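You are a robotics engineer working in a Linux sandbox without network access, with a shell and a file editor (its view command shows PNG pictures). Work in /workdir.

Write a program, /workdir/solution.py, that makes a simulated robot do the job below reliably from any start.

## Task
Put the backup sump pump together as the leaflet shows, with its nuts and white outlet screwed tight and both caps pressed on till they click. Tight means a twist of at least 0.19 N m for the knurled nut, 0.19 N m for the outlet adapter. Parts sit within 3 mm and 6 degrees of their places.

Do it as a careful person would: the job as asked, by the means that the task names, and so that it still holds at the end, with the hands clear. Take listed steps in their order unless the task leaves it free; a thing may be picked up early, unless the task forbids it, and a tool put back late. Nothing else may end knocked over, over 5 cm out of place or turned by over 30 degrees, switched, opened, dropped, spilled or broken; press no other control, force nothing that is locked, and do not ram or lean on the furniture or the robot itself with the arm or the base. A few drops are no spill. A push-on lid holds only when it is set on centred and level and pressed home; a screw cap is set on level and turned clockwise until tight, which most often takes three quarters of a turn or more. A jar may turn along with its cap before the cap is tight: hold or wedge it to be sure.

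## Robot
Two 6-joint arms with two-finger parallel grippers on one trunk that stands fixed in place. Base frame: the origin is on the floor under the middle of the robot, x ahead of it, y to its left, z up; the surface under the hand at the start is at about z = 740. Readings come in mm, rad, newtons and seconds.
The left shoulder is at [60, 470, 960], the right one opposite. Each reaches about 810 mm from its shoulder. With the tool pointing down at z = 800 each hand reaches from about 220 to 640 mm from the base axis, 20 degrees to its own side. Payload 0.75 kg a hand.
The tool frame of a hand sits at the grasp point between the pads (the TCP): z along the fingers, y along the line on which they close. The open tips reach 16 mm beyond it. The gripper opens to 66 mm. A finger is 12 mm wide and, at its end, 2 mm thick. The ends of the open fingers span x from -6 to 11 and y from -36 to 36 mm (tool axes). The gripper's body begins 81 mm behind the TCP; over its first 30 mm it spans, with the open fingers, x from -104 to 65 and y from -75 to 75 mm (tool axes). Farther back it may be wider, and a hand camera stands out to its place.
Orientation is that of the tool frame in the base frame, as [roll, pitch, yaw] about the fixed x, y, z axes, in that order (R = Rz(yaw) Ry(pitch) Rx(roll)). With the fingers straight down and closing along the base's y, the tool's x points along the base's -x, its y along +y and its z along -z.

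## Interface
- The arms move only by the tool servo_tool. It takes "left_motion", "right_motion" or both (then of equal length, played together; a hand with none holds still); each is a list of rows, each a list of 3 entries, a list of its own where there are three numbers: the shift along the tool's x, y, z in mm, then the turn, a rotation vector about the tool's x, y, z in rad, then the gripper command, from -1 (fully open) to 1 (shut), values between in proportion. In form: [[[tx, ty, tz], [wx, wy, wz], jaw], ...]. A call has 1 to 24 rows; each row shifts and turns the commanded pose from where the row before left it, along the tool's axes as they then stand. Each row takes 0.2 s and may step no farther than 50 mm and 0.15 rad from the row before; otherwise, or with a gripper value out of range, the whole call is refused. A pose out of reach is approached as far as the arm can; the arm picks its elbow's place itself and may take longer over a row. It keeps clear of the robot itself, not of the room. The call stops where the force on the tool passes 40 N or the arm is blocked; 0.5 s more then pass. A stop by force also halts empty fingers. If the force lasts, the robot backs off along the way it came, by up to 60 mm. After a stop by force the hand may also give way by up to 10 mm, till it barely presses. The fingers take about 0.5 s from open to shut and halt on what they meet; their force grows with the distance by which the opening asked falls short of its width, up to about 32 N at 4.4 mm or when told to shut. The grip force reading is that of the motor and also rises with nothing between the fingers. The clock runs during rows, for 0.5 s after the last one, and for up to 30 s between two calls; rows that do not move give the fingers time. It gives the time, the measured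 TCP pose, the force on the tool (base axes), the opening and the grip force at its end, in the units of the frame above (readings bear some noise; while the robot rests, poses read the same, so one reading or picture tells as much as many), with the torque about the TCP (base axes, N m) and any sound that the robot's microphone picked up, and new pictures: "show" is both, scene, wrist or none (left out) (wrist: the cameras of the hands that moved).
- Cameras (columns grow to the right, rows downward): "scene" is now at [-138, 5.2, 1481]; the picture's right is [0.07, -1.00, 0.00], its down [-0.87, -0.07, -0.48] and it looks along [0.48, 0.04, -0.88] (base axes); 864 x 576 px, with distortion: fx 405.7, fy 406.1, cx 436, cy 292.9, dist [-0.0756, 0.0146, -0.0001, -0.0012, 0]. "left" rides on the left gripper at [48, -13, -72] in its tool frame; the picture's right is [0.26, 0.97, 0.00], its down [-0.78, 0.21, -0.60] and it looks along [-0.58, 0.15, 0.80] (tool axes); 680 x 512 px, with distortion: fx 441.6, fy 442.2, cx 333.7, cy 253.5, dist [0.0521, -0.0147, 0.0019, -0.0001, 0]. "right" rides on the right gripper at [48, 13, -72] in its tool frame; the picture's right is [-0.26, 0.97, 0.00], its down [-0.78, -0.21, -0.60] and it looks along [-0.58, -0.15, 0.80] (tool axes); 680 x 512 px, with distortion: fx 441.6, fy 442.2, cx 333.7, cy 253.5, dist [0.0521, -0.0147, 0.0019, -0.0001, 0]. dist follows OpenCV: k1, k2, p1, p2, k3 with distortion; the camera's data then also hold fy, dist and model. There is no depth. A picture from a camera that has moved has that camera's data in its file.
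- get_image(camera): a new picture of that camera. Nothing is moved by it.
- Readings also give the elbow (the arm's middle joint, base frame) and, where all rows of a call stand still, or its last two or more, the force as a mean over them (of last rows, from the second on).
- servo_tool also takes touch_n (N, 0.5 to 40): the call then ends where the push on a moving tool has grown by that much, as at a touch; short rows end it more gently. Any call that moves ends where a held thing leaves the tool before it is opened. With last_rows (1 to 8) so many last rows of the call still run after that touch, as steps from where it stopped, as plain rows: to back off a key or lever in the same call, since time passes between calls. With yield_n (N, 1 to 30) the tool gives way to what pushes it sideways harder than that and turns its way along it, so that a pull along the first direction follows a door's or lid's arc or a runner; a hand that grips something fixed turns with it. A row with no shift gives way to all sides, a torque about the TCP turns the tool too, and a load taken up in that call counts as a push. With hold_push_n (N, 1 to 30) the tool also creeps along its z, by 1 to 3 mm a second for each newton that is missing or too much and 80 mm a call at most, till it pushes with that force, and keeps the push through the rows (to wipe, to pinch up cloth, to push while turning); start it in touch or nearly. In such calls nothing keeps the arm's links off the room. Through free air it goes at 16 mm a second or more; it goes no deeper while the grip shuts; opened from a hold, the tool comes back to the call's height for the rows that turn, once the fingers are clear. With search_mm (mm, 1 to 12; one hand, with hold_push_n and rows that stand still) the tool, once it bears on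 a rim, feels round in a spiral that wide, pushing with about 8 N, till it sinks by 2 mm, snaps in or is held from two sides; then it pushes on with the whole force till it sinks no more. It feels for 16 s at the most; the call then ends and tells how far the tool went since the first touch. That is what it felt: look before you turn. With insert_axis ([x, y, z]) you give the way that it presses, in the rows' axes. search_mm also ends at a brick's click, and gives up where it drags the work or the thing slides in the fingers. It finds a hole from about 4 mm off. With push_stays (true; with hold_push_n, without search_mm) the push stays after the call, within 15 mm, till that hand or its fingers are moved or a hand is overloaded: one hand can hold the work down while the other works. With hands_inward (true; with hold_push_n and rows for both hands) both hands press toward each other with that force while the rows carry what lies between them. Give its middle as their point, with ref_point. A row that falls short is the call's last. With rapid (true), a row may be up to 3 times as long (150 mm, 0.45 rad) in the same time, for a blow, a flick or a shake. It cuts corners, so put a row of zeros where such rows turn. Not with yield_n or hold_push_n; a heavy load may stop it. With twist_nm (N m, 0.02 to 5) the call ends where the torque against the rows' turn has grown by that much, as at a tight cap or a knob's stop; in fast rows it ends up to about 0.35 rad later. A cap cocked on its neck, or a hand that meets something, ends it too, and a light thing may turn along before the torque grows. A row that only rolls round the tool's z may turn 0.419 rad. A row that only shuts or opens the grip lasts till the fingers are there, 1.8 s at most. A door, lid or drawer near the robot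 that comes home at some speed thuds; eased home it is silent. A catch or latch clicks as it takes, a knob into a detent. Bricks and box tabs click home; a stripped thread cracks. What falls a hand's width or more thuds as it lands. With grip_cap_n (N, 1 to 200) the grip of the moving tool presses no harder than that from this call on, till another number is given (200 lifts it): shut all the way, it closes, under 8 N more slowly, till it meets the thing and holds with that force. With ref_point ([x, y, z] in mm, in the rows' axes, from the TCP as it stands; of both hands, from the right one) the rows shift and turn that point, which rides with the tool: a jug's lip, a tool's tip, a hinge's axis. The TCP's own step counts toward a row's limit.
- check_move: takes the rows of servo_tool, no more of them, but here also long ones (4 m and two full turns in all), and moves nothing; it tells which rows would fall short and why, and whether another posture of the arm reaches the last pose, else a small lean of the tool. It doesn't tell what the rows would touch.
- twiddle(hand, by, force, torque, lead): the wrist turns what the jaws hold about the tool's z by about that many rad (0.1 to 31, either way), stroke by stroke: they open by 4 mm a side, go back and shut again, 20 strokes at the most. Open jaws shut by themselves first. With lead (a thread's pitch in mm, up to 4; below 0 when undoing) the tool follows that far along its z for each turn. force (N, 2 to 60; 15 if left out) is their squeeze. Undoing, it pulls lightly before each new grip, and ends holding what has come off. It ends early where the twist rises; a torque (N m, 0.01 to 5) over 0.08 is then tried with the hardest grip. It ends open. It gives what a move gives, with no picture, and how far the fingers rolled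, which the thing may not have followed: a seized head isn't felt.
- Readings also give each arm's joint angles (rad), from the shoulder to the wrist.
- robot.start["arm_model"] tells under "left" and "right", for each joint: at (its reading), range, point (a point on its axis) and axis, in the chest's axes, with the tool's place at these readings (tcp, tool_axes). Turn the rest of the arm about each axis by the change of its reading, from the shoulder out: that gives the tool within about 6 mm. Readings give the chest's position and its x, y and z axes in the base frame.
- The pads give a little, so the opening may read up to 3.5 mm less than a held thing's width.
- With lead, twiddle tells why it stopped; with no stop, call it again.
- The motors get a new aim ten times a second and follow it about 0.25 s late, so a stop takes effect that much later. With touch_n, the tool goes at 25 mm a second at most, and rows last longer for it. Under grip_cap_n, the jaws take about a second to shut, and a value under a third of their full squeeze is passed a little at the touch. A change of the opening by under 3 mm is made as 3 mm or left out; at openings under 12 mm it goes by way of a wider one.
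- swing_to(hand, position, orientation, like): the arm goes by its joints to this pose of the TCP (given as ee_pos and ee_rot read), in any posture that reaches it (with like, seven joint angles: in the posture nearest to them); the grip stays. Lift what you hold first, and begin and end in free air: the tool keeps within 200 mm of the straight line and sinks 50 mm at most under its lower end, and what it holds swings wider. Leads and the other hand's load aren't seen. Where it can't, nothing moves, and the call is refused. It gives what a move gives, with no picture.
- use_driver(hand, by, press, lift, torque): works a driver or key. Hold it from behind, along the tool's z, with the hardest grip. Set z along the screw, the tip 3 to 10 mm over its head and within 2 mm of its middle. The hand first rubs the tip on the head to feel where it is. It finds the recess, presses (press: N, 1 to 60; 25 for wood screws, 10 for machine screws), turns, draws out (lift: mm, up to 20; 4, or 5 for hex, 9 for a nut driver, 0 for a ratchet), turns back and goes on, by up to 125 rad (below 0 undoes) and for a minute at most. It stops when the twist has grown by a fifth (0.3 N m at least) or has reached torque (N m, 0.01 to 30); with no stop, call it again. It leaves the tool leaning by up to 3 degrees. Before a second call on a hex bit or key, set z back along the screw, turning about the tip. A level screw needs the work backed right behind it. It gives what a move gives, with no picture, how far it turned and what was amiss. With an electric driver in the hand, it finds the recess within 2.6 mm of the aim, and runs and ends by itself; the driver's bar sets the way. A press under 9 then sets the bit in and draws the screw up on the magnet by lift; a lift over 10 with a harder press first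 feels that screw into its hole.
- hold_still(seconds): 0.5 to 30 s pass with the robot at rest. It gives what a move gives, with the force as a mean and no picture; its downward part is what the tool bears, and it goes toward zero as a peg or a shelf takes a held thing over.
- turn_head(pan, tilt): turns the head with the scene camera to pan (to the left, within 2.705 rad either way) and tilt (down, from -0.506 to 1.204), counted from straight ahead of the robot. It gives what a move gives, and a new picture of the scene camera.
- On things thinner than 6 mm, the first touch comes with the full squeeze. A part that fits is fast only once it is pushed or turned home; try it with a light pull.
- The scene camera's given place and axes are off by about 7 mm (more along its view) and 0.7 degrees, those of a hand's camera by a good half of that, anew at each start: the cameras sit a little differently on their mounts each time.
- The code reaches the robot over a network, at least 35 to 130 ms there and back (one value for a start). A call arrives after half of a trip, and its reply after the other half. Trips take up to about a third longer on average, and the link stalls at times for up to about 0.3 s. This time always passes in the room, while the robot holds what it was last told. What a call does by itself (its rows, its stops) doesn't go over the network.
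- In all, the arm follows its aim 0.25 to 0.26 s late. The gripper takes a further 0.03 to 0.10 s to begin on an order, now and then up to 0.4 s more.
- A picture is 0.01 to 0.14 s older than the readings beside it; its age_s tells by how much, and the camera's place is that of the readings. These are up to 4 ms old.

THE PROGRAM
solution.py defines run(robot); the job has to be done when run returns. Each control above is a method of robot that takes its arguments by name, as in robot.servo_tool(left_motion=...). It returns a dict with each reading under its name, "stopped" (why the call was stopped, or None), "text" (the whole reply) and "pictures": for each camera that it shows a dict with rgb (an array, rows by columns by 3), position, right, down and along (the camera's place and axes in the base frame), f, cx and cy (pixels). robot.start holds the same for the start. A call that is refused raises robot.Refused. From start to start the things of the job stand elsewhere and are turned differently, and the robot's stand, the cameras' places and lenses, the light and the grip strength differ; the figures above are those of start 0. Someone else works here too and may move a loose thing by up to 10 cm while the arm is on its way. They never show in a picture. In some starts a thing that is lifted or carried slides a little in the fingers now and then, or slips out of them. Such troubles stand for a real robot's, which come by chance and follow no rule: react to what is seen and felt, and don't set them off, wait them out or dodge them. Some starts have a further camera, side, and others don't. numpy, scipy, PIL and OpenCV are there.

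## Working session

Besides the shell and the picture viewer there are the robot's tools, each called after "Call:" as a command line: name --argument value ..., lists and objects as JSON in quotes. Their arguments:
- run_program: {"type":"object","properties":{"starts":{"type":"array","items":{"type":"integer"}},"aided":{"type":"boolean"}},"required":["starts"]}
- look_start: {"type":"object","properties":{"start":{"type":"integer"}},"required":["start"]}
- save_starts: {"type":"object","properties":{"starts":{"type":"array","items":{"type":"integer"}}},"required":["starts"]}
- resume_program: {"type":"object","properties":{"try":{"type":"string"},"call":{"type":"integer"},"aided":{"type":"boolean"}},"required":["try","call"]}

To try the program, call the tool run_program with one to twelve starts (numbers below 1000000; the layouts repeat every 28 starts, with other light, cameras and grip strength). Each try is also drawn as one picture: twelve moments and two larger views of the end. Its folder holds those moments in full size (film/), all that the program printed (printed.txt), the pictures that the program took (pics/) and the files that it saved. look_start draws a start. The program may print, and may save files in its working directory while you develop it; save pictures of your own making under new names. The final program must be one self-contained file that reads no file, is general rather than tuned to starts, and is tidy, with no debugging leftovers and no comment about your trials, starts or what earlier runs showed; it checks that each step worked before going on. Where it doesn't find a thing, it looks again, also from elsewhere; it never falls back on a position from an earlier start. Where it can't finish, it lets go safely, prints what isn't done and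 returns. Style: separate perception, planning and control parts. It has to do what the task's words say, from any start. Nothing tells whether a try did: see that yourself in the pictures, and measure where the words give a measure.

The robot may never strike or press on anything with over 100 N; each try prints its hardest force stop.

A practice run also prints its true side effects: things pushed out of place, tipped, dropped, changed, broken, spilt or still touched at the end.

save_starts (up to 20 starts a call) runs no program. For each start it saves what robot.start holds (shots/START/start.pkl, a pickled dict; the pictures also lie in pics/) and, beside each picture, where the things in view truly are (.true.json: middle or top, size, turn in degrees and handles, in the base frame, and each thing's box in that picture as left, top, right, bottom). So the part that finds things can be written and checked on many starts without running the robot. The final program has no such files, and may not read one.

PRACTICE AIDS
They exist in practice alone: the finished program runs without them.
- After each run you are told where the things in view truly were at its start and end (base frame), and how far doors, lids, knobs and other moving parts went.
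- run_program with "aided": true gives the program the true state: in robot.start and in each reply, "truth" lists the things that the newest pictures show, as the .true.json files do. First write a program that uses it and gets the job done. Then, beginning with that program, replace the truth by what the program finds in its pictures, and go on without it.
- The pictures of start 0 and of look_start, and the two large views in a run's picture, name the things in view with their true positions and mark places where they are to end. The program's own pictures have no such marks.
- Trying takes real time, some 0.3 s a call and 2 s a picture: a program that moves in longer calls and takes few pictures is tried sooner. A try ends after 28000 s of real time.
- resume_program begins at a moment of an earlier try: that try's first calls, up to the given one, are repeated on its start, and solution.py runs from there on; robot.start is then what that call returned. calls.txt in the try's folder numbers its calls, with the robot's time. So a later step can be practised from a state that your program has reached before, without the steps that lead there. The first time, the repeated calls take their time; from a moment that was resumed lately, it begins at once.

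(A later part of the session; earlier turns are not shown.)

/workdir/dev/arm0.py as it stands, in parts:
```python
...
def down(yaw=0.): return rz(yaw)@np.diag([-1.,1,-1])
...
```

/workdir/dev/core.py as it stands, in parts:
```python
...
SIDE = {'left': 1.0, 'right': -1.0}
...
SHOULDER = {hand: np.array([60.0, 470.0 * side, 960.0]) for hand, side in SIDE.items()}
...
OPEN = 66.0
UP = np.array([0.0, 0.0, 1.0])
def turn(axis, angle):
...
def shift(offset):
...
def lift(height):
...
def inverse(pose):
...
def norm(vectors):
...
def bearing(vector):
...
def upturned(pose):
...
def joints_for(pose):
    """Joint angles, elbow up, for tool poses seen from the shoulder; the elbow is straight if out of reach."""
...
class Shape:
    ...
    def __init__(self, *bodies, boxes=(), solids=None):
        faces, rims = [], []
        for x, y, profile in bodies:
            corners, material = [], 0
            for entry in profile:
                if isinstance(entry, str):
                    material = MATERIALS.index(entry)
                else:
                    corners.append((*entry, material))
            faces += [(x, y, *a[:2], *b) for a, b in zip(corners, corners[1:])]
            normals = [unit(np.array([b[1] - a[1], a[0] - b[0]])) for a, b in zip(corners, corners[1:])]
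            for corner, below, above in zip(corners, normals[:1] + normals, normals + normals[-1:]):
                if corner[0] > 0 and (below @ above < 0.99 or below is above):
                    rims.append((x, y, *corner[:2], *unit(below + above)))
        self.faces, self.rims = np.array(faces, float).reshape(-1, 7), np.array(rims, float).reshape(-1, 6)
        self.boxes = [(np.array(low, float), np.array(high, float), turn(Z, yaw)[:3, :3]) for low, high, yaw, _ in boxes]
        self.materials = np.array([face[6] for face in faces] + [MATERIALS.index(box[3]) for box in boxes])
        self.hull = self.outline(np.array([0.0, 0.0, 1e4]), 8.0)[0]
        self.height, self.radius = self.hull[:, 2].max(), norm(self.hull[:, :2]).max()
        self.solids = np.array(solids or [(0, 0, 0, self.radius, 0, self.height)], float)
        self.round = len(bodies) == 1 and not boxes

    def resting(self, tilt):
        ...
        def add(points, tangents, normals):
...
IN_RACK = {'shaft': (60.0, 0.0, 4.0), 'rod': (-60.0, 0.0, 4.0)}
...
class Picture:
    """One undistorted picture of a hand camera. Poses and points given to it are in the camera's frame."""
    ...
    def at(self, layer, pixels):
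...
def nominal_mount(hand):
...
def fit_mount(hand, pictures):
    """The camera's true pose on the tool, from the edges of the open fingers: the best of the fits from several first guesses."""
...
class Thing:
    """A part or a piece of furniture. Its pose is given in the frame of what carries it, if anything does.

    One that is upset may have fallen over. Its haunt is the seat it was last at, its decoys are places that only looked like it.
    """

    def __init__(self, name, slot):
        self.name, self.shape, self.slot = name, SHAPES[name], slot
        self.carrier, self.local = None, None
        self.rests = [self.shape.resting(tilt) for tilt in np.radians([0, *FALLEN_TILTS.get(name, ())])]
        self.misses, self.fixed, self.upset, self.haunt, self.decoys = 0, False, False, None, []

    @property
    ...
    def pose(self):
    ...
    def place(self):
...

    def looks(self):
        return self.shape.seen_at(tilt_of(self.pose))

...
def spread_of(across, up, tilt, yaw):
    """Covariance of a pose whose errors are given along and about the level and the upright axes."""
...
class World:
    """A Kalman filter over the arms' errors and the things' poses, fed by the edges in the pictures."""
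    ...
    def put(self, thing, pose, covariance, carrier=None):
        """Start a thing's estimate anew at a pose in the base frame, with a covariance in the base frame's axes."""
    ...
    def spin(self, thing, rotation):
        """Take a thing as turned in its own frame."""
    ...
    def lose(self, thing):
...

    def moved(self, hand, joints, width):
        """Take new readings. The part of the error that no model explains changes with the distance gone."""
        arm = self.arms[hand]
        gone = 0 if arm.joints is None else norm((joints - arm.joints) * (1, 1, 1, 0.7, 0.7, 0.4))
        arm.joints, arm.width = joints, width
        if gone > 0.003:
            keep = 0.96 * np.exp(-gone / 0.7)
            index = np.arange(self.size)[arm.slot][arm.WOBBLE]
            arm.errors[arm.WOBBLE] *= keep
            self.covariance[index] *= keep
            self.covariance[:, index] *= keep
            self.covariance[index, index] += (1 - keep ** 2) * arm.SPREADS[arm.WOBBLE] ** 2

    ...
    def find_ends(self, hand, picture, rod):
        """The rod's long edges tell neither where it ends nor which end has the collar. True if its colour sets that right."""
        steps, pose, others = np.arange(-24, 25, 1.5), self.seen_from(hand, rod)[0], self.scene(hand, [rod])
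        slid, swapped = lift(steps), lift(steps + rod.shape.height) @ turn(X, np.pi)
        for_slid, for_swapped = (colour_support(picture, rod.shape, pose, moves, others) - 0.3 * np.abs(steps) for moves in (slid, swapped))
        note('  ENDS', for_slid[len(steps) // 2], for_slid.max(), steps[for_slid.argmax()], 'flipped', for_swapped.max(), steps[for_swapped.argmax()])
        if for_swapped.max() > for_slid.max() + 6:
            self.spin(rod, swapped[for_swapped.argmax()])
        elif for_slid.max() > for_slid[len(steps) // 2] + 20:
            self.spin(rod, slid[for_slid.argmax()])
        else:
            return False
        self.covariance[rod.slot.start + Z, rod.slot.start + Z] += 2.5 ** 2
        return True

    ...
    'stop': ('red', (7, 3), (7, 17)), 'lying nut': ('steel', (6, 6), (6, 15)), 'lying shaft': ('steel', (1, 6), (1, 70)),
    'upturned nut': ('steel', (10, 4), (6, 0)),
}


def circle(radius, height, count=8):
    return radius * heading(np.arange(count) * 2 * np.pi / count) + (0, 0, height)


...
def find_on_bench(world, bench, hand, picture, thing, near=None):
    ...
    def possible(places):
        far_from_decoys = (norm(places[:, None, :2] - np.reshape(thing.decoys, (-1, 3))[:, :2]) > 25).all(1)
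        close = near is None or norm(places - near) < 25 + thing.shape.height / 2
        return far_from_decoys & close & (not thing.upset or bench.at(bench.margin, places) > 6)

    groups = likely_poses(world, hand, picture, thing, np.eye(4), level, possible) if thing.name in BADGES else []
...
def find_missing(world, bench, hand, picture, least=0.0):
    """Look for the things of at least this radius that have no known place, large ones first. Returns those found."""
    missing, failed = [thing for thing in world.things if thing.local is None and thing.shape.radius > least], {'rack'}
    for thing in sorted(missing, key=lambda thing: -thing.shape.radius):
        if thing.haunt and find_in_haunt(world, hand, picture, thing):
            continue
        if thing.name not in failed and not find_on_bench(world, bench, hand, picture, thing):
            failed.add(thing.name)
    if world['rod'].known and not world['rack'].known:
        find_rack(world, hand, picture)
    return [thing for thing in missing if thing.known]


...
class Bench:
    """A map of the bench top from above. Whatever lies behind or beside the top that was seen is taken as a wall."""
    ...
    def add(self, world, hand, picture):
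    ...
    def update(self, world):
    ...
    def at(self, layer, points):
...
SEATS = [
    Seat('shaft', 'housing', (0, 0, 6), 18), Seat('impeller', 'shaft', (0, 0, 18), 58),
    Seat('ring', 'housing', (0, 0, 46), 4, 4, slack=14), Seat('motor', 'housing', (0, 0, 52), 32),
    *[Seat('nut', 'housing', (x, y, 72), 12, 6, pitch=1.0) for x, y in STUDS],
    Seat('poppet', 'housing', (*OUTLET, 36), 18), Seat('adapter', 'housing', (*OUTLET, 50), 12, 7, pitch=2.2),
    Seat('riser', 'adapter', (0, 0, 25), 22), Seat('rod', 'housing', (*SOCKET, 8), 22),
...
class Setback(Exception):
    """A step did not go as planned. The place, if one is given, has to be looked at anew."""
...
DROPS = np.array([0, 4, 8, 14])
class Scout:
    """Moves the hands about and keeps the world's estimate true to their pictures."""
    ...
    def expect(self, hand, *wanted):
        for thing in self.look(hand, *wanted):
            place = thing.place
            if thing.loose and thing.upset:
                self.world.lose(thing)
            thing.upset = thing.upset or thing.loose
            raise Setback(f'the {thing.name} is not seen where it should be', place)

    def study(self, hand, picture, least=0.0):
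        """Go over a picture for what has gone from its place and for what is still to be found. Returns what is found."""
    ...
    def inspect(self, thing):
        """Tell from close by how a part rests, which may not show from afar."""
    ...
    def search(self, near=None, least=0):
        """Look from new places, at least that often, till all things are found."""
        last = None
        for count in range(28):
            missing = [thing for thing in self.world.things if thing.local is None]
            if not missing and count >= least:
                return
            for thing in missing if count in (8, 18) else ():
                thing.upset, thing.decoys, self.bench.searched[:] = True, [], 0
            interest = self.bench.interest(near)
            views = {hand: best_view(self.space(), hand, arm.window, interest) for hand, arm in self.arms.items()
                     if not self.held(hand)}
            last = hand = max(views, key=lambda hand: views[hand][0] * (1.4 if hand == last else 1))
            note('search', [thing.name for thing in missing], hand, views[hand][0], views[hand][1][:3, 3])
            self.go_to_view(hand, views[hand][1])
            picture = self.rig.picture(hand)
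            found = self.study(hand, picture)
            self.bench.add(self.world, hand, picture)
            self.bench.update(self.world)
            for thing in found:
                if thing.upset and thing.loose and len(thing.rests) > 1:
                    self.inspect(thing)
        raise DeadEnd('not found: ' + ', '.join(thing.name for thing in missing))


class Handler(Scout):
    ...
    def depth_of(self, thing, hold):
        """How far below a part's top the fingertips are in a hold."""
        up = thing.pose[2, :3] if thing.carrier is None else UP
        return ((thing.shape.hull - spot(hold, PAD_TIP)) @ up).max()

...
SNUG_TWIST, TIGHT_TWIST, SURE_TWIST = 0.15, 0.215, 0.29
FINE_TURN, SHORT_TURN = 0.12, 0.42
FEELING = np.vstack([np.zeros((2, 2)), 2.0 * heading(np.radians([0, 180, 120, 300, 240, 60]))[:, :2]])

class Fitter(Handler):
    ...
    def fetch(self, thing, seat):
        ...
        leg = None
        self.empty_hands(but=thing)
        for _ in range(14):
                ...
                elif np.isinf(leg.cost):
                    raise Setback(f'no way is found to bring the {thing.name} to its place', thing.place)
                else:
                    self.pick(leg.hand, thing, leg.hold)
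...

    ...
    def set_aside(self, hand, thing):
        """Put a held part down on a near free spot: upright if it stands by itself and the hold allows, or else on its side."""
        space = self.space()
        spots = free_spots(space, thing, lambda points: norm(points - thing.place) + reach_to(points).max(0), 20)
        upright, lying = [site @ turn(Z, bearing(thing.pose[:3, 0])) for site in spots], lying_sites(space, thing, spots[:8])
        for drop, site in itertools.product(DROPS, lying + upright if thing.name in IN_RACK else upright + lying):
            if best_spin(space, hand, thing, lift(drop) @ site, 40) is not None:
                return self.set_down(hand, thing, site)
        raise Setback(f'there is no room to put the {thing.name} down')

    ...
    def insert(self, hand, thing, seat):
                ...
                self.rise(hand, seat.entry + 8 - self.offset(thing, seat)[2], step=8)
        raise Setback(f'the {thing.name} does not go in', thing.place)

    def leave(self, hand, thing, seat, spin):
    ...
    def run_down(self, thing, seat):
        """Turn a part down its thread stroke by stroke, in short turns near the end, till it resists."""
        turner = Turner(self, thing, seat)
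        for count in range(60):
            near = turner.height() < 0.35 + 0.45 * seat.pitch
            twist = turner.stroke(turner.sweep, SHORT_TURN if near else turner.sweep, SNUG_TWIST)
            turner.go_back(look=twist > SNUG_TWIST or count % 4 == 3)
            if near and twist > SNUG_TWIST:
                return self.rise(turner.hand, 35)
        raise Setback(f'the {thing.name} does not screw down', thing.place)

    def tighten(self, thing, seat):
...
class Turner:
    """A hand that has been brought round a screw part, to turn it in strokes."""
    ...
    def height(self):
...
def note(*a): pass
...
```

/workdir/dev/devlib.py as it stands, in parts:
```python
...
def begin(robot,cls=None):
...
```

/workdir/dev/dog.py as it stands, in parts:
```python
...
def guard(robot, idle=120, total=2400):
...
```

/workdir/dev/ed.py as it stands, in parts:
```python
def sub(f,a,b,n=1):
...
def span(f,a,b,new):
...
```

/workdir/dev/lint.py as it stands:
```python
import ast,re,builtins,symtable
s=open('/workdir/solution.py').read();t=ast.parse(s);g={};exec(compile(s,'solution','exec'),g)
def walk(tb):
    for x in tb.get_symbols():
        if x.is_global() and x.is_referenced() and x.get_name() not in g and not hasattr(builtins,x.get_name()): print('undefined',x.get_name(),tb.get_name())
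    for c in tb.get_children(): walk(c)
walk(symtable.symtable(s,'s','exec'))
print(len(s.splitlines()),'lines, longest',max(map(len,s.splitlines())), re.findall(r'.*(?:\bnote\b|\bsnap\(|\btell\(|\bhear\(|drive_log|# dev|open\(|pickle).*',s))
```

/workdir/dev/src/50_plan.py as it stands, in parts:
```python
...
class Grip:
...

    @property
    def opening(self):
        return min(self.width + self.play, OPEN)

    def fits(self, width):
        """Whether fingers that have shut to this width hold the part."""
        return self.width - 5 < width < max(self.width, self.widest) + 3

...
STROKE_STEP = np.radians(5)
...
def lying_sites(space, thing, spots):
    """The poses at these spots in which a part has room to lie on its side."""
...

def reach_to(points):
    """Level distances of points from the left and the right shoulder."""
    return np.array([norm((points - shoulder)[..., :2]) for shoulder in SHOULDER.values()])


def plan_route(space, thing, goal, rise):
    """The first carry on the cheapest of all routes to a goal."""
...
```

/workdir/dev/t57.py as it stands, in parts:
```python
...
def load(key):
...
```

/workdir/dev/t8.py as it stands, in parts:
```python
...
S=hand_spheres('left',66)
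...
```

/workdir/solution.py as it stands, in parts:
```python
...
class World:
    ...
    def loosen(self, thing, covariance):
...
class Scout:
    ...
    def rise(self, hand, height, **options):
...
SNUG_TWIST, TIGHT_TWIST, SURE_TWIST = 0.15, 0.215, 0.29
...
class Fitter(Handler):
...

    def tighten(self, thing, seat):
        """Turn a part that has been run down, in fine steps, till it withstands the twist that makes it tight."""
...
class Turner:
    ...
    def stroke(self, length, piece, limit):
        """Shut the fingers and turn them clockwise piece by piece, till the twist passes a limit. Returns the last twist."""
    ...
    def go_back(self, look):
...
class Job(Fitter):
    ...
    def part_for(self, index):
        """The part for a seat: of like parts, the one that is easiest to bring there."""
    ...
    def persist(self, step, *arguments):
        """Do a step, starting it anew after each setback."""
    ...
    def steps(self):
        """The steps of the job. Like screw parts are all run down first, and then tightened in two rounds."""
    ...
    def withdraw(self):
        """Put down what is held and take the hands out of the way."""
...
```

```bash
cd /workdir/dev; head -c 1500 t63.py; echo ------; head -c 1200 t62.py; echo -----; head -c 1200 t60.py; echo ----; cat devlib.py | head -90; grep -n "def upturned\|def lies" -A3 src/10_geometry.py; cat ../runs/062_start1042/pics/011_left.json 2>/dev/null | head -c 900; ls ../runs/062_start1042/pics | grep png | sort -n | tr '\n' ' '
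```

```text
from vis import *
from t57 import load
W,b=load('125.1_3714_-3310');th=W['adapter'];seat=next(s for s in SEATS if s.name==th.name)
W.put(W['housing'],shift((425-501,3,0))@W['housing'].pose,np.eye(6));W.put(W['shaft'],W['housing'].pose@lift(6),np.eye(6))
for k in range(3):
    leg=plan_route(Space(W,b),th,W['housing'].pose@shift(seat.place)@lift(seat.release),30);a=W.arms[leg.hand];q=a.readings_for(th.pose@leg.hold)[0]
    print(leg.hand,leg.to,round(leg.cost,1),np.degrees(q).round());a.denied.append(q)
------
from vis import *
import pickle,glob,os
np.set_printoptions(precision=1,suppress=True,linewidth=200)
M=[];big=[]
for f in sorted(glob.glob('/workdir/runs/04[6-9]*/drive.pkl')+glob.glob('/workdir/runs/05*/drive.pkl')):
    R=[]
    with open(f,'rb') as fh:
        try:
            while True: R.append(pickle.load(fh))
        except Exception: pass
    for r in R:
        if r['free'] and r['done'] and r['still']==1 and not r['load']:
            a,b,s=(link_frames(q)[6][:3,3] for q in (r['path'][-1],r['end'],r['start']))
            if a[2]<s[2]-3:
                M.append(norm(a-b))
                if M[-1]>8: big.append((os.path.basename(os.path.dirname(f)),r['reply']['clock'],r['hand'],(b-a).round(1),np.degrees(r['path'][-1][:3]).round(),r['reply'][r['hand']+'_gripper_width'],r['reply'][r['hand']+'_finger_force']))
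M=np.array(M);print(len(M),np.percentile(M,[50,90,99,99.9,100]))
for b in big: print(*b)
-----
from vis import *
import pickle,glob,os,re
from t57 import load
np.set_printoptions(precision=1,suppress=True,linewidth=200)
def lastkey(d):
    K=[l.split()[-1] for l in open(d+'/log.txt') if 'CHECKPOINT' in l]
    return K[-1] if K else None
for f in sorted(glob.glob('/workdir/runs/*/drive.pkl')):
    R=[];d=os.path.dirname(f)
    with open(f,'rb') as fh:
        try:
            while True: R.append(pickle.load(fh))
        except Exception: pass
    for h in SIDE:
        X=[r for r in R if r['hand']==h and np.degrees(r['path'][-1][1])>66.3]
        if '058' in d and h=='right': X=[dict(end=np.radians([26,66.1,34.1,-15.3,48.4,-146.8]),path=[np.zeros(6)])]
        if X and lastkey(d):
            try: W,b=load(lastkey(d))
            except Exception as e: print(d,e);continue
            a=W.arms[h];r=max(X,key=lambda r:r['end'][1]);sd=np.sqrt(np.diag(W.covariance)[a.slot][1])
            print(os.path.basename(d),h,'wanted %.1f got %.1f'%(np.degrees(r['path'][-1][1]),np.degrees(r['end'][1])),'true %.1f'%np.degrees((r['end']+a.bend(r['end']))[1]),'sd %.1f'%np.degrees(sd),'bend',np.degrees(a.bend(r['end'])))
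----
"""Development helpers, put in front of a dev script."""
import sys,pickle,time,os,json,re; sys.path.insert(0,'/workdir/dev')
from dog import guard
from lay import things as true_things
np.set_printoptions(precision=1,suppress=True,linewidth=200,legacy='1.25')
SHORT={'pump housing':'housing','impeller shaft':'shaft','impeller':'impeller','seal ring':'ring','pump motor':'motor','check poppet':'poppet','riser pipe':'riser','float rod':'rod','float bumper':'bumper','float':'float','knurled nut':'nut','terminal cap':'cap','outlet adapter':'adapter','float stop':'stop'}
DEV={'n':0,'log':None,'w':None,'t0':time.time()}
def wrap(a): return (a+np.pi)%(2*np.pi)-np.pi
def note(*a):
    if DEV['log'] is None: DEV['log']=open('log.txt','w')
    w=DEV['w'];c=w.rig.reply.get('clock',0) if w else 0
    print('%6.1f'%c,*(['[real %d]'%(time.time()-DEV['t0'])] if str(a[0]).startswith(('==','CHECK')) else []),*[round(x,2) if isinstance(x,float) else x for x in a],file=DEV['log'],flush=True)
def true_pose(t):
    n=SHORT[t['name']];off={'housing':(6,0),'motor':(0,10.2)}.get(n,(0,0));M=shift(t['centre'])@turn(Z,np.radians(t['yaw']))@shift((-off[0],-off[1],-SHAPES[n].height/2))
    if t['tilt']==0: M[2,3]=t['foot_top_z'][0]
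    return M
def hear(r):
    for l in r['text'].split('\n'):
        if re.search('sound|click|thud|crack|heard',l): note('  HEARD',l[:150])
def snap(w,hand,pic,seen,regained=()):
    DEV['n']+=1;os.makedirs('ov',exist_ok=True)
    im=np.ascontiguousarray((255*(pic.rgb[...,::-1]/255.)**.75).astype(np.uint8));sc=w.world.scene(hand);kn=w.world.known()
    for k,(sh,M) in enumerate(sc):
        if M[2,3]<-50: continue
        try: uv=visible_edges(pic,sh,M,[])[1]
        except Exception: continue
        for p in uv[::2]: cv2.circle(im,tuple(np.rint(p*4).astype(int)),3,(0,255,0) if kn[k] in seen else (255,255,0) if kn[k] in regained else (0,0,255),-1,cv2.LINE_AA,2)
    cv2.putText(im,'%d %s %.0f'%(DEV['n'],hand,w.rig.reply['clock']),(5,22),0,.7,(0,255,255),2)
    cv2.imwrite('ov/%03d.jpg'%DEV['n'],im)
    if regained: note('  REGAINED',*[t.name for t in regained])
    note('    pic',DEV['n'],hand,'seen',*[t.name for t in seen],'| miss',*[f'{t.name}{t.misses}' for t in kn if t.misses])
def tell(w,*names):
    T=w.rig.reply.get('truth') or []
    H=[t for t in T if t['name']=='pump housing'];B=inverse(true_pose(H[0])) if H else np.eye(4)
    for t in T:
        if SHORT.get(t['name']) in names and (not H or norm((B@true_pose(t))[:2,3])<140): note('   TRUE',t['name'],'in housing' if H else 'base',(B@true_pose(t))[:3,3],'foot',t['foot_top_z'],'tilt',t['tilt'],'yaw',t['yaw'])
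def layout_of(robot):
    c=[t['centre'] for t in robot.start['truth']]
    return max(range(28),key=lambda s:sum(t['centre'] in c for t in true_things(s)))
def dump_world(W):
    idx=lambda c: None if c is None else c.hand if isinstance(c,ArmModel) else W.things.index(c)
    return dict(cov=W.covariance.copy(),arms={h:{k:v for k,v in a.__dict__.items() if k!='window'} for h,a in W.arms.items()},
                things=[dict({k:v for k,v in t.__dict__.items() if k not in('shape','carrier')},carrier=idx(t.carrier),haunt=t.haunt and (idx(t.haunt[0]),t.haunt[1])) for t in W.things])
def load_world(W,d):
    W.covariance=d['cov'].copy()
    for h,a in W.arms.items(): a.__dict__.update(d['arms'][h]);a.errors=a.errors.copy()
    for t,e in zip(W.things,d['things']):
        t.__dict__.update(e);c=e['carrier'];t.carrier=None if c is None else W.arms[c] if isinstance(c,str) else W.things[c];t.haunt=t.haunt and (W.things[t.haunt[0]],t.haunt[1])
def mark(w,hand,pic):
    os.makedirs('ov',exist_ok=True)
    pickle.dump((hand,dict(pic.data,rgb=cv2.imencode('.png',np.ascontiguousarray(pic.data['rgb']))[1]),dump_world(w.world),w.rig.reply.get('truth')),open('ov/%03d.pkl'%(DEV['n']+1),'wb'))
def key_of(r): return '%.1f_%.0f_%.0f'%(r['clock'],r['left_ee_pos'][1]*10,r['right_ee_pos'][1]*10)
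def checkpoint(w,label,**extra):
    """Takes a hold_still call as a point to resume from."""
    w.rig.read(w.rig.robot.hold_still(seconds=0.5));os.makedirs('/workdir/dev/ck',exist_ok=True)
    plain={k:v for k,v in w.__dict__.items() if isinstance(v,(int,float,str,np.ndarray,tuple,set))}
    pickle.dump(dict(world=dump_world(w.world),bench=w.bench.__dict__,drives={h:d.__dict__ for h,d in w.rig.drives.items()},plain=plain,extra=extra,parts={k:w.world.things.index(t) for k,t in w.parts.items()},
                     windows={h:dict(a.window.data) for h,a in w.arms.items()},calls=w.rig.robot.count()+DEV.get('calls',0)),open('/workdir/dev/ck/%s.pkl'%key_of(w.rig.reply),'wb'))
    note('CHECKPOINT',label,'call',w.rig.robot.count()+DEV.get('calls',0),key_of(w.rig.reply))
def restore(w,key):
    key=min((f[:-4] for f in os.listdir('/workdir/dev/ck')),key=lambda k:norm((np.array(k.split('_'),float)-np.array(key.split('_'),float))*(100,1,1)))
    d=pickle.load(open('/workdir/dev/ck/%s.pkl'%key,'rb'));load_world(w.world,d['world']);w.bench.__dict__.update(d['bench']);w.__dict__.update(d['plain']);DEV['calls']=d['calls']
    w.parts={k:w.world.things[i] for k,i in d['parts'].items()}
    for h in SIDE:
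        w.rig.drives[h].__dict__.update(d['drives'][h]);a=w.arms[h];a.window=Picture(d['windows'][h]);a.window.hide_fingers(a.mount,OPEN)
    return d['extra']
def begin(robot,cls=None):
    w=DEV['w']=(cls or Job)(robot)
    if robot.start['clock']>0: return w,restore(w,key_of(robot.start))
    w.persist(w.survey);checkpoint(w,'survey');return w,{}
def compare(w,s):
    T=[t for t in true_things(s) if t['name'] in SHORT]
    for th in w.world.known():
        if th.name!='rack': M=min((true_pose(t) for t in T if SHORT[t['name']]==th.name),key=lambda M:norm(M[:3,3]-th.place));note('  est-true',th.name,th.place-M[:3,3],'' if th.shape.round else np.degrees(wrap(bearing(th.pose[:3,0])-bearing(M[:3,0]))))

def say(w,r,hand):
    note('  reply',r['stopped'],'|',' / '.join(l for l in r['text'].split('\n') if not l.startswith(('left_','right_','chest','clock','head'))),'F',r[hand+'_ft_force'],'M',r[hand+'_moment'],'w',r[hand+'_gripper_width'],'q',np.degrees(w.arms[hand].joints))
def drive_log(r):
    with open('drive.pkl','ab') as f: pickle.dump(r,f)
97:def lies(pose):
98-    return bool(abs(pose[2, 2]) < 0.8)
99-
100-
101:def upturned(pose):
102-    return bool(pose[2, 2] < -0.9)
103-
104-
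{"position": [439.2, 350.3, 1098.4], "right": [0.6025, 0.7969, 0.0448], "down": [0.5147, -0.4308, 0.7413], "along": [0.61, -0.4235, -0.6697], "f": 441.6, "cx": 333.7, "cy": 253.5, "fy": 442.2, "dist": [0.0521, -0.0147, 0.0019, -0.0001, 0], "model": "radial", "age_s": 0.046}000_left.png 000_right.png 000_scene.png 000_side.png 010_left.png 011_left.png 013_left.png 015_left.png 019_left.png 025_right.png 026_right.png 028_right.png 030_right.png 034_right.png 040_left.png 043_left.png 049_right.png 052_right.png 057_left.png 060_left.png 063_left.png 066_left.png 068_left.png 071_left.png 078_right.png 083_left.png 086_left.png 092_right.png 099_left.png 101_left.png 105_left.png 110_right.png 112_right.png 118_left.png 124_right.png 127_right.png 129_right.png 135_left.png 141_right.png 146_left.png 148_left.png 150_left.png 153_left.png 154_left.png 155_left.png 157_left.png 163_left.png 165_left.png 168_left.png 169_left.png 170_left.png 171_left.png 173_left.png 174_left.png 177_left.png 180_left.png 181_left.png 182_left.png 187_left.png 192_left.png 198_left.png 202_left.png 203_left.png 204_left.png 207_left.png 208_left.png 210_left.png 215_right.png 216_right.png 218_right.png 219_right.png 221_right.png 226_left.png 230_left.png 231_left.png 233_left.png 234_left.png 237_left.png 238_left.png 240_left.png 241_left.png 244_left.png 245_left.png 
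```

```bash
cd /workdir/dev; cat > t65.py <<'EOF'
"""Replays a final run's survey from its pictures."""
import sys,glob,os,json,cv2,numpy as np
import core
from core import *
from lay import things as true_things
np.set_printoptions(precision=1,suppress=True,linewidth=200,legacy='1.25')
run,last=sys.argv[1],int(sys.argv[2]);S=[]
for f in sorted(glob.glob(f'/workdir/runs/{run}/pics/*.png'),key=lambda f:int(os.path.basename(f).split('_')[0])):
    n=int(os.path.basename(f).split('_')[0]);h='left' if 'left' in f else 'right'
    if 0<n<=last:
        d=json.load(open(f[:-3]+'json'));C=np.eye(4);C[:3,:3]=np.array([d['right'],d['down'],d['along']]).T;C[:3,3]=d['position']
        d['rgb']=cv2.imread(f)[...,::-1];S.append((n,h,joints_for(inverse(shift(SHOULDER[h]))@C@inverse(nominal_mount(h))),Picture(d)))
for t in true_things(int(run[-4:])%28):
    if t['name'] in('float rod','impeller shaft','knurled nut','float bumper','float stop'): print(t['name'],t['centre'])
w=Scout.__new__(Scout);W=w.world=World(['housing','rack']+[s.name for s in SEATS]);w.arms=W.arms;w.bench=Bench()
core.note=lambda *a: print('   ',*a) if len(a)>1 and a[1] in('rod','rack','shaft') else None
for h in SIDE:
    P=[s for s in S[:10] if s[1]==h];W.arms[h].mount=fit_mount(h,[s[3] for s in P[:4]]);W.moved(h,P[0][2],OPEN)
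def step(n,h,q,p,least):
    W.moved(h,q,OPEN);f=w.study(h,p,least)
    if not least: w.bench.add(W,h,p)
    p.maps.clear();print(n,h,'found',[(t.name,t.place.round(),t.fallen) for t in f if t.known],'missing',[t.name for t in W.things if t.local is None] if not least else '',flush=True)
for least in (15,0):
    for s in S[:10]: step(*s,least)
w.bench.update(W)
for k,s in enumerate(S[10:]):
    for t in W.things:
        if t.local is None and k in (8,18): t.upset=True
    step(*s,0);w.bench.update(W)
EOF
python build.py; (time OMP_NUM_THREADS=1 timeout 200 python t65.py 062_start1042 150) 2>&1 | cut -c1-260 | tail -130
```

```text
knurled nut [387.0, -90.0, 748.0]
knurled nut [340.0, 54.0, 748.0]
knurled nut [410.0, 272.0, 748.0]
float stop [337.0, -96.0, 749.0]
10 left found [('housing', array([531.,  77., 740.]), False), ('ring', array([393., 385., 746.]), False), ('motor', array([609., 369., 740.]), False)] missing 
11 left found [] missing 
13 left found [] missing 
15 left found [('adapter', array([ 415., -191.,  740.]), False), ('riser', array([ 511., -308.,  740.]), False)] missing 
19 left found [] missing 
25 right found [('float', array([ 551., -230.,  740.]), False)] missing 
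26 right found [] missing 
28 right found [] missing 
30 right found [] missing 
34 right found [] missing 
10 left found [('nut', array([412., 278., 740.]), False), ('nut', array([344.,  59., 740.]), False), ('nut', array([393., -85., 740.]), False), ('bumper', array([390., -34., 740.]), False), ('stop', array([343., -91., 740.]), False)] missing ['rack', 'shaft', 
11 left found [('poppet', array([ 705., -195.,  740.]), False)] missing ['rack', 'shaft', 'impeller', 'rod', 'cap']
          ? rod [ 609.5 -167.8  744. ] t0 y0 q0.48 c0.53 s0 n69 sh1.00 b0.85
          ? rod [ 611.3 -170.8  744. ] t0 y0 q0.41 c0.55 s0 n67 sh1.00 b0.85
          ? rod [ 614.2 -173.9  744. ] t0 y0 q0.71 c0.59 s0 n67 sh1.00 b0.84
13 left found [('rod', array([ 619., -179.,  744.]), False)] missing ['rack', 'shaft', 'impeller', 'cap']
15 left found [] missing ['rack', 'shaft', 'impeller', 'cap']
19 left found [] missing ['rack', 'shaft', 'impeller', 'cap']
25 right found [] missing ['rack', 'shaft', 'impeller', 'cap']
            rod q0.13 c0.09 s1 n85 sh1.00
26 right found [] missing ['rack', 'shaft', 'impeller', 'cap']
            rod q0.24 c0.38 s0 n21 sh0.17
28 right found [] missing ['rack', 'shaft', 'impeller', 'cap']
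30 right found [] missing ['rack', 'shaft', 'impeller', 'cap']
            rod q0.15 c0.06 s1 n63 sh1.00
            rod q0.52 c0.62 s29 n65 sh1.00
            rod q0.79 c0.81 s35 n47 sh0.77
            rod q0.15 c0.06 s0 n63 sh1.00
    lost rod
          ? rod [ 609.2 -192.1  744. ] t0 y0 q0.56 c0.62 s0 n66 sh1.00 b0.87
          ? rod [ 613.9 -193.9  744. ] t0 y0 q0.64 c0.66 s0 n64 sh1.00 b0.90
          ? rod [ 620.5 -196.   744. ] t0 y0 q0.71 c0.67 s3 n63 sh1.00 b0.91
34 right found [('rod', array([ 621., -197.,  744.]), False)] missing ['rack', 'shaft', 'impeller', 'cap']
40 left found [('impeller', array([555., 633., 740.]), False), ('cap', array([554., 527., 740.]), False)] missing ['rack', 'shaft']
43 left found [] missing ['rack', 'shaft']
49 right found [] missing ['rack', 'shaft']
52 right found [] missing ['rack', 'shaft']
57 left found [] missing ['rack', 'shaft']
60 left found [] missing ['rack', 'shaft']
            rod q0.10 c0.02 s0 n83 sh1.00
63 left found [] missing ['rack', 'shaft']
66 left found [] missing ['rack', 'shaft']
68 left found [] missing ['rack', 'shaft']
            rod q0.14 c0.02 s0 n84 sh1.00
            rod q0.13 c0.03 s1 n83 sh1.00
            rod q0.85 c0.76 s13 n84 sh1.00
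          ? shaft [ 513.6 -525.9  744. ] t90 y21 q0.45 c0.50 s1 n29 sh1.00 b0.47
          ? shaft [ 592.  -530.8  744. ] t90 y151 q0.39 c0.50 s3 n31 sh1.00 b0.46
          ? shaft [ 584.3 -497.9  744. ] t90 y-158 q0.42 c0.51 s1 n24 sh1.00 b0.48
          ? shaft [ 582.3 -493.6  744. ] t90 y-151 q0.40 c0.51 s2 n25 sh1.00 b0.48
          ? shaft [ 816.6 -117.5  744. ] t90 y144 q0.84 c0.56 s0 n48 sh1.00 b0.51
          ? shaft [ 822.2 -114.8  744. ] t90 y151 q0.84 c0.57 s0 n48 sh1.00 b0.52
          ? shaft [755.1 -72.8 744. ] t90 y-35 q0.82 c0.57 s0 n48 sh1.00 b0.53
          ? shaft [755.6 -78.2 744. ] t90 y-28 q0.84 c0.56 s0 n48 sh1.00 b0.52
          ? rack [ 647.3 -143.9  740. ] t0 y0 q0.95 c0.79 s0 n277 sh1.00 b1.00
71 left found [('rack', array([ 647., -145.,  740.]), False), ('shaft', array([ 818., -117.,  744.]), True)] missing []
            rack q0.99 c0.87 s1 n150 sh0.29
            shaft q0.21 c0.26 s3 n38 sh1.00
            rod q0.98 c0.76 s2 n147 sh0.92
78 right found [] missing []
83 left found [] missing []
            shaft q0.17 c0.45 s0 n29 sh1.00
            rack q0.94 c0.76 s0 n21 sh0.12
            shaft q0.52 c0.56 s7 n27 sh1.00
            shaft q0.52 c0.56 s1 n27 sh1.00
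            shaft q0.17 c0.45 s0 n29 sh1.00
    lost shaft
          ? shaft [ 805.1 -121.1  744. ] t90 y129 q0.40 c0.51 s0 n25 sh1.00 b0.49
          ? shaft [ 807.2 -119.   744. ] t90 y135 q0.48 c0.56 s0 n27 sh1.00 b0.57
          ? shaft [ 813.  -121.3  744. ] t90 y141 q0.52 c0.56 s0 n27 sh1.00 b0.57
          ? shaft [ 811.7 -124.3  744. ] t90 y136 q0.52 c0.56 s0 n27 sh1.00 b0.57
          ? shaft [ 812.8 -121.2  744. ] t90 y141 q0.52 c0.56 s0 n27 sh1.00 b0.57
          ? shaft [ 812.8 -121.2  744. ] t90 y141 q0.48 c0.56 s0 n27 sh1.00 b0.57
          ? shaft [ 820.5 -123.8  744. ] t90 y144 q0.52 c0.56 s0 n27 sh1.00 b0.57
          ? shaft [ 812.8 -121.2  744. ] t90 y141 q0.52 c0.56 s0 n27 sh1.00 b0.57
          ? shaft [ 812.8 -121.2  744. ] t90 y141 q0.56 c0.56 s0 n27 sh1.00 b0.57
          ? shaft [ 827.6 -112.1  744. ] t90 y158 q0.48 c0.55 s1 n27 sh1.00 b0.58
          ? shaft [ 812.7 -121.9  744. ] t90 y141 q0.52 c0.56 s0 n27 sh1.00 b0.57
          ? shaft [ 812.8 -121.2  744. ] t90 y141 q0.52 c0.56 s0 n27 sh1.00 b0.57
          ? shaft [756.6 -62.6 744. ] t90 y-50 q0.40 c0.51 s0 n25 sh1.00 b0.49
          ? shaft [753.3 -66.2 744. ] t90 y-44 q0.48 c0.56 s0 n27 sh1.00 b0.57
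          ? shaft [753.2 -74.1 744. ] t90 y-38 q0.52 c0.56 s0 n27 sh1.00 b0.57
          ? shaft [756.3 -72.3 744. ] t90 y-43 q0.52 c0.56 s0 n27 sh1.00 b0.57
          ? shaft [753.2 -74.  744. ] t90 y-38 q0.52 c0.56 s0 n27 sh1.00 b0.57
          ? shaft [753.1 -74.1 744. ] t90 y-38 q0.48 c0.56 s0 n27 sh1.00 b0.57
          ? shaft [759.  -79.1 744. ] t90 y-35 q0.52 c0.56 s0 n27 sh1.00 b0.57
          ? shaft [753.1 -74.1 744. ] t90 y-38 q0.48 c0.56 s0 n27 sh1.00 b0.57
          ? shaft [753.2 -74.  744. ] t90 y-38 q0.48 c0.56 s0 n27 sh1.00 b0.57
          ? shaft [756.9 -84.2 744. ] t90 y-21 q0.49 c0.55 s1 n29 sh1.00 b0.57
          ? shaft [752.8 -74.1 744. ] t90 y-38 q0.52 c0.56 s0 n27 sh1.00 b0.57
          ? shaft [753.2 -74.  744. ] t90 y-38 q0.48 c0.56 s0 n27 sh1.00 b0.57
          ? shaft [ 904.7 -208.   744. ] t90 y122 q0.43 c0.51 s1 n14 sh0.63 b0.49
          ? shaft [ 914.3 -201.9  744. ] t90 y142 q0.67 c0.52 s0 n9 sh0.58 b0.45
          ? shaft [ 915.2 -200.7  744. ] t90 y142 q0.62 c0.52 s0 n8 sh0.59 b0.45
          ? shaft [ 896.5 -192.7  744. ] t90 y129 q0.85 c0.53 s1 n20 sh0.84 b0.47
          ? shaft [ 897.5 -193.5  744. ] t90 y136 q0.83 c0.52 s0 n12 sh0.50 b0.47
          ? shaft [ 889.  -177.7  744. ] t90 y144 q0.87 c0.52 s0 n15 sh0.58 b0.43
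          ? shaft [ 842.1 -141.5  744. ] t90 y-43 q0.83 c0.52 s0 n12 sh0.50 b0.47
          ? shaft [ 827.5 -133.   744. ] t90 y-35 q0.87 c0.52 s0 n15 sh0.59 b0.43
86 left found [('shaft', array([ 898., -189.,  744.]), True)] missing []
92 right found [] missing []
99 left found [] missing []
101 left found [] missing []
105 left found [] missing []
110 right found [] missing []
112 right found [] missing []
118 left found [] missing []
            rod q0.96 c0.80 s0 n56 sh1.00
            rack q0.96 c0.82 s0 n206 sh1.00
124 right found [] missing []
            rack q0.95 c0.78 s0 n235 sh0.90
            rod q0.99 c0.78 s0 n46 sh0.57
127 right found [] missing []
129 right found [] missing []
135 left found [] missing []
141 right found [] missing []
146 left found [] missing []
148 left found [] missing []
            rack q0.95 c0.77 s1 n189 sh0.77
            rod q0.88 c0.79 s1 n16 sh0.28
            shaft q0.04 c0.22 s1 n27 sh1.00
150 left found [] missing []

real	0m27.319s
user	0m26.782s
sys	0m0.490s
```

```bash
cd /workdir/dev; cp -r src src_d_backup; cat ed.py; cat > /tmp/e.py <<'EOF'
from ed import *
# shaft: only looked for on the bench once it has been placed in the rack
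sub('45','''    missing, failed = [thing for thing in world.things if thing.local is None and thing.shape.radius > least], {'rack'}
''','''    missing = [thing for thing in world.things if thing.local is None and thing.shape.radius > least]
    failed = {'rack'} if world['rack'].known else {'rack', 'shaft'}
''')
sub('45','''    """Look for the things of at least this radius that have no known place, large ones first. Returns those found."""''',
'''    """Look for the things of at least this radius that have no known place, large ones first. Returns those found.

    The shaft is looked for on the bench only after the rack, where it stands at first, has been found.
    """''')
sub('45','''        return far_from_decoys & close & (not thing.upset or bench.at(bench.margin, places) > 6)
''','''        return far_from_decoys & close & (not thing.upset or (bench.at(bench.margin, places) > 6) & (reach_to(places).min(0) < REACH))
''')
sub('50','''def reach_to(points):
    """Level distances of points from the left and the right shoulder."""
    return np.array([norm((points - shoulder)[..., :2]) for shoulder in SHOULDER.values()])


''','')
sub('45','''def circle(radius, height, count=8):''','''def reach_to(points):
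    """Level distances of points from the left and the right shoulder."""
    return np.array([norm((points - shoulder)[..., :2]) for shoulder in SHOULDER.values()])


def circle(radius, height, count=8):''')
sub('45','''    'upturned nut': ('steel', (10, 4), (6, 0)),
}
''','''    'upturned nut': ('steel', (10, 4), (6, 0)),
}
REACH = 790.0
''')
sub('70','''            interest = self.bench.interest(near)
''','''            by_rod = count % 2 and self.world['rack'] in missing and self.world['rod'].known
            interest = self.bench.interest(self.world['rod'].place if by_rod else near)
''')
sub('70','''                if thing.upset and thing.loose and len(thing.rests) > 1:
                    self.inspect(thing)
''','''                if thing.upset and thing.loose and len(thing.rests) > 1:
                    thing.dropped = True
                    self.inspect(thing)
''')
sub('40','''    One that is upset may have fallen over. Its haunt is the seat it was last at, its decoys are places that only looked like it.
''','''    One that is upset may have fallen over, and one that was dropped had to be found anew. Its haunt is the seat it was
    last at, and its decoys are places that only looked like it.
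''')
sub('40','''        self.misses, self.fixed, self.upset, self.haunt, self.decoys = 0, False, False, None, []
''','''        self.fixed = self.upset = self.dropped = False
        self.misses, self.haunt, self.decoys = 0, None, []
''')
sub('40','''    def looks(self):''','''    @property
    def mistakable(self):
        """Whether its top and its foot may have been taken for each other."""
        return self.dropped and any(map(upturned, self.rests))

    def looks(self):''')
sub('40','''    def moved(self, hand, joints, width):''','''    def disbelieve(self, thing, place):
        """Look for a thing anew, and not at this place."""
        self.lose(thing)
        thing.decoys.append(place)

    def moved(self, hand, joints, width):''')
sub('70','''                self.world.lose(thing)
                thing.decoys.append(place)
''','''                self.world.disbelieve(thing, place)
''')
sub('70','''        up = thing.pose[2, :3] if thing.carrier is None else UP
''','''        up = UP if thing.in_hand else thing.pose[2, :3]
''')
sub('80','''                    raise Setback(f'no way is found to bring the {thing.name} to its place', thing.place)
''','''                    place = thing.middle
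                    if thing.loose and thing.dropped:
                        self.world.disbelieve(thing, place)
                    raise Setback(f'no way is found to bring the {thing.name} to its place', place)
''')
sub('80','''        upright, lying = [site @ turn(Z, bearing(thing.pose[:3, 0])) for site in spots], lying_sites(space, thing, spots[:8])
        for drop, site in itertools.product(DROPS, lying + upright if thing.name in IN_RACK else upright + lying):
''','''        upright, lying = [site @ turn(Z, bearing(thing.pose[:3, 0])) for site in spots], lying_sites(space, thing, spots[:8])
        sites = lying + upright if thing.name in IN_RACK else upright + lying
        sites += [site @ rest for site in spots for rest in thing.rests[2:] if upturned(thing.pose)]
        for drop, site in itertools.product(DROPS, sites):
''')
sub('80','''"""Put a held part down on a near free spot: upright if it stands by itself and the hold allows, or else on its side."""''',
'''"""Put a held part down on a near free spot: upright if it stands by itself and the hold allows, or else as it can rest."""''')
sub('80','''        raise Setback(f'the {thing.name} does not go in', thing.place)
''','''        if thing.mistakable:
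            self.world.spin(thing, thing.shape.on_its_head)
        raise Setback(f'the {thing.name} does not go in', thing.place)
''')
sub('20','''        self.round = len(bodies) == 1 and not boxes
''','''        self.round, self.on_its_head = len(bodies) == 1 and not boxes, lift(self.height) @ turn(X, np.pi)
''')
sub('40','''lift(steps), lift(steps + rod.shape.height) @ turn(X, np.pi)''','''lift(steps), lift(steps) @ rod.shape.on_its_head''')
sub('80','''        """Turn a part down its thread stroke by stroke, in short turns near the end, till it resists."""
        turner = Turner(self, thing, seat)
        for count in range(60):
''','''        """Turn a part down its thread stroke by stroke, in short turns near the end, till it resists.

        One that was dropped and turns on freely well past the thread's end is taken to be upside down.
        """
        turner = Turner(self, thing, seat)
        turns = turner.height() / seat.pitch + SPARE_TURNS
        for count in range(int(2 * np.pi * turns / max(turner.sweep, STROKE_STEP))):
''')
sub('80','''        raise Setback(f'the {thing.name} does not screw down', thing.place)
''','''        if thing.mistakable and turner.height() < seat.pitch:
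            self.world.put(thing, self.site(seat) @ thing.shape.on_its_head, spread_of(0.5, 1.0, 0.02, 0.02), self.world[seat.base])
        raise Setback(f'the {thing.name} does not screw down', thing.place)
''')
sub('80','''FINE_TURN, SHORT_TURN = 0.12, 0.42
''','''FINE_TURN, SHORT_TURN, SPARE_TURNS = 0.12, 0.42, 5
''')
EOF
PYTHONPATH=. python /tmp/e.py; python build.py -; python lint.py; grep -n "depth_of" src/*; grep -n "def plan_stroke" -A14 src/50_plan.py | tail -4
```

```text
def sub(f,a,b,n=1):
    f='/workdir/dev/src/'+f if not f.startswith('/') else f
    import glob; f=glob.glob(f+'*')[0]
    s=open(f).read(); assert s.count(a)==n,(f,a,s.count(a)); open(f,'w').write(s.replace(a,b))
def span(f,a,b,new):
    import glob; f=glob.glob('/workdir/dev/src/'+f+'*')[0]
    s=open(f).read(); i=s.index(a); j=s.index(b,i) if b else len(s); open(f,'w').write(s[:i]+new+s[j:])
undefined hand top
undefined side top
undefined x top
undefined y top
undefined radius top
undefined name top
2918 lines, longest 140 ['        """Move the open fingers towards a part. If the arm is held back, note the posture and do not push on."""']
src/70_skills.py:186:    def depth_of(self, thing, hold):
src/70_skills.py:201:        above = min(self.depth_of(thing, hold), 28 if thing.name == 'housing' else np.inf)
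src/70_skills.py:266:        self.rise(hand, self.depth_of(thing, inverse(pose) @ self.arms[hand].tool()) + 12, still=1, show=True)
510-    return min(options, key=lambda option: option[0], default=(np.inf, None, None))
511-
512-
513-# ======================================================================================
```

```bash
cd /workdir/dev; cat > /tmp/e.py <<'EOF'
from ed import *
span('80','''        turner = Turner(self, thing, seat)
        turns =''','''    def tighten(''','''        turner, idle = Turner(self, thing, seat), 0.0
        for count in range(100):
            near = turner.height() < 0.35 + 0.45 * seat.pitch
            twist = turner.stroke(turner.sweep, SHORT_TURN if near else turner.sweep, SNUG_TWIST)
            turner.go_back(look=twist > SNUG_TWIST or count % 4 == 3)
            if near and twist > SNUG_TWIST:
                return self.rise(turner.hand, 35)
            idle += near * turner.sweep
            if idle > IDLE_TURN and thing.mistakable:
                self.world.put(thing, self.site(seat) @ thing.shape.on_its_head, spread_of(0.5, 1.0, 0.02, 0.02), thing.carrier)
                break
        raise Setback(f'the {thing.name} does not screw down', thing.place)

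''')
sub('80','''FINE_TURN, SHORT_TURN, SPARE_TURNS = 0.12, 0.42, 5
''','''FINE_TURN, SHORT_TURN, IDLE_TURN = 0.12, 0.42, 8 * np.pi
''')
EOF
PYTHONPATH=. python /tmp/e.py; python build.py -; python lint.py; cp ../solution.py final_e.py
cat > y9.py <<'EOF'
def run(robot):
    robot=guard(robot,idle=400,total=1500)
    w,extra=begin(robot);steps=w.steps()
    first=extra.get('i',0)
    try:
        for i in range(first,min(first+2,len(steps))):
            s=steps[i]
            if s[0]==w.fit and (i==first or SEATS[s[1]].name=='stop'):
                t=w.part_for(s[1]);w.world.spin(t,t.shape.on_its_head);t.dropped=t.upset=True;w.world.loosen(t,spread_of(2,1,0.01,0.01))
                w.persist(*s);note('== done',t.name)
    except DeadEnd as e: note('GIVEN UP',e);print('given up',e)
    w.withdraw()
    note('== end')
EOF
python build.py y9.py; grep -H "CHECKPOINT fit motor\|CHECKPOINT fit float" ../runs/05[0-9]*/log.txt ../runs/04[6-9]*/log.txt | cut -c1-140 | tail -24
```

```text
undefined hand top
undefined side top
undefined x top
undefined y top
undefined radius top
undefined name top
2919 lines, longest 140 ['        """Move the open fingers towards a part. If the arm is held back, note the posture and do not push on."""']
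../runs/048_start15/log.txt: 444.3 [real 451] CHECKPOINT fit motor call 179 444.3_1328_-3748
../runs/048_start15/log.txt:1381.6 [real 1804] CHECKPOINT fit float call 612 1381.6_2483_-3752
../runs/048_start16/log.txt: 679.2 [real 662] CHECKPOINT fit motor call 263 679.2_-191_-3856
../runs/048_start16/log.txt:1612.7 [real 1901] CHECKPOINT fit float call 672 1612.7_3653_1108
../runs/048_start17/log.txt: 446.7 [real 434] CHECKPOINT fit motor call 165 446.7_904_-3688
../runs/048_start17/log.txt:1587.3 [real 1902] CHECKPOINT fit float call 678 1587.3_2075_-3700
../runs/048_start19/log.txt: 402.5 [real 425] CHECKPOINT fit motor call 158 402.5_914_-3615
../runs/048_start19/log.txt:1460.3 [real 1878] CHECKPOINT fit float call 631 1460.3_2033_-3605
../runs/049_start14/log.txt: 371.7 [real 385] CHECKPOINT fit motor call 144 371.7_856_-3788
../runs/049_start14/log.txt:1368.3 [real 2016] CHECKPOINT fit float call 573 1368.3_2015_-3807
../runs/049_start23/log.txt: 376.6 [real 385] CHECKPOINT fit motor call 141 376.6_1735_-3718
../runs/049_start23/log.txt:1316.5 [real 1760] CHECKPOINT fit float call 564 1316.5_2904_-3727
../runs/049_start25/log.txt: 454.8 [real 453] CHECKPOINT fit motor call 165 454.8_790_-3687
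../runs/049_start25/log.txt:1752.1 [real 2474] CHECKPOINT fit float call 712 1752.1_1925_-3666
../runs/049_start32/log.txt: 459.0 [real 459] CHECKPOINT fit motor call 161 459.0_1946_-3674
../runs/049_start32/log.txt:1516.5 [real 2135] CHECKPOINT fit float call 634 1516.5_2908_-3703
../runs/049_start46/log.txt: 434.6 [real 463] CHECKPOINT fit motor call 182 434.6_1612_-3756
../runs/049_start46/log.txt:1454.5 [real 2201] CHECKPOINT fit float call 630 1454.5_2785_-3729
../runs/049_start49/log.txt: 483.3 [real 487] CHECKPOINT fit motor call 195 483.3_1525_-3730
../runs/049_start49/log.txt:1605.3 [real 2195] CHECKPOINT fit float call 678 1605.3_2695_-3717
../runs/049_start52/log.txt: 340.0 [real 340] CHECKPOINT fit motor call 123 340.0_1378_-3668
../runs/049_start52/log.txt:1332.2 [real 2005] CHECKPOINT fit float call 567 1332.2_3681_1212
../runs/049_start55/log.txt: 323.9 [real 339] CHECKPOINT fit motor call 115 323.9_1668_-3706
../runs/049_start55/log.txt:1559.5 [real 2038] CHECKPOINT fit float call 633 1559.5_2894_-3749
```

Call:
resume_program --try "049_start55" --call 115 --aided true

```text
start 55: the program ran to its end; ended at 606 s after 97 calls; force stops 0; side effects: none; picture: runs/064_start55/film.png
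truly, at the start (base frame, mm): pump housing middle [485.0, 154.0, 782.0], turned -91.0 degrees; impeller shaft middle [590.0, -45.0, 782.0], turned -90.0 degrees; impeller middle [452.0, 618.0, 766.0], turned 74.0 degrees; seal ring middle [375.0, 435.0, 755.0], turned -90.0 degrees; pump motor middle [567.0, 460.0, 776.0], turned -155.0 degrees; check poppet middle [297.0, -12.0, 759.0], turned 78.0 degrees; riser pipe middle [433.0, -117.0, 780.0], turned -180.0 degrees; float rod middle [590.0, -165.0, 811.0], turned -90.0 degrees; float bumper middle [503.0, -39.0, 747.0], turned 45.0 degrees; float middle [409.0, -224.0, 765.0], turned -168.0 degrees; knurled nut middle [620.0, 214.0, 748.0], turned 157.0 degrees; knurled nut middle [298.0, 185.0, 748.0], turned -49.0 degrees; knurled nut middle [304.0, -96.0, 748.0], turned -34.0 degrees; terminal cap middle [683.0, 599.0, 750.0], turned -143.0 degrees; outlet adapter middle [313.0, 109.0, 763.0], turned -68.0 degrees; float stop middle [343.0, -188.0, 749.0], turned 166.0 degrees
truly, at the end (base frame, mm): pump housing middle [459.0, 169.0, 782.0], turned -87.0 degrees; impeller shaft middle [458.0, 176.0, 784.0], turned 171.0 degrees; impeller middle [458.0, 176.0, 790.0], turned 83.0 degrees; seal ring middle [459.0, 176.0, 789.0], turned -80.0 degrees; pump motor middle [468.0, 176.0, 829.0], turned -88.0 degrees; check poppet middle [297.0, -12.0, 759.0], turned 78.0 degrees; riser pipe middle [433.0, -117.0, 780.0], turned -180.0 degrees; float rod middle [590.0, -165.0, 811.0], turned -90.0 degrees; float bumper middle [503.0, -39.0, 747.0], turned 45.0 degrees; float middle [409.0, -224.0, 765.0], turned -168.0 degrees; knurled nut middle [620.0, 214.0, 748.0], turned 157.0 degrees; knurled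 nut middle [522.0, 178.0, 820.0], turned -126.0 degrees; knurled nut middle [304.0, -96.0, 748.0], turned -34.0 degrees; terminal cap middle [683.0, 599.0, 750.0], turned -143.0 degrees; outlet adapter middle [313.0, 109.0, 763.0], turned -68.0 degrees; float stop middle [343.0, -188.0, 749.0], turned 166.0 degrees
Setback: the nut is not seen where it should be.
Setback: the nut is not seen where it should be.
```

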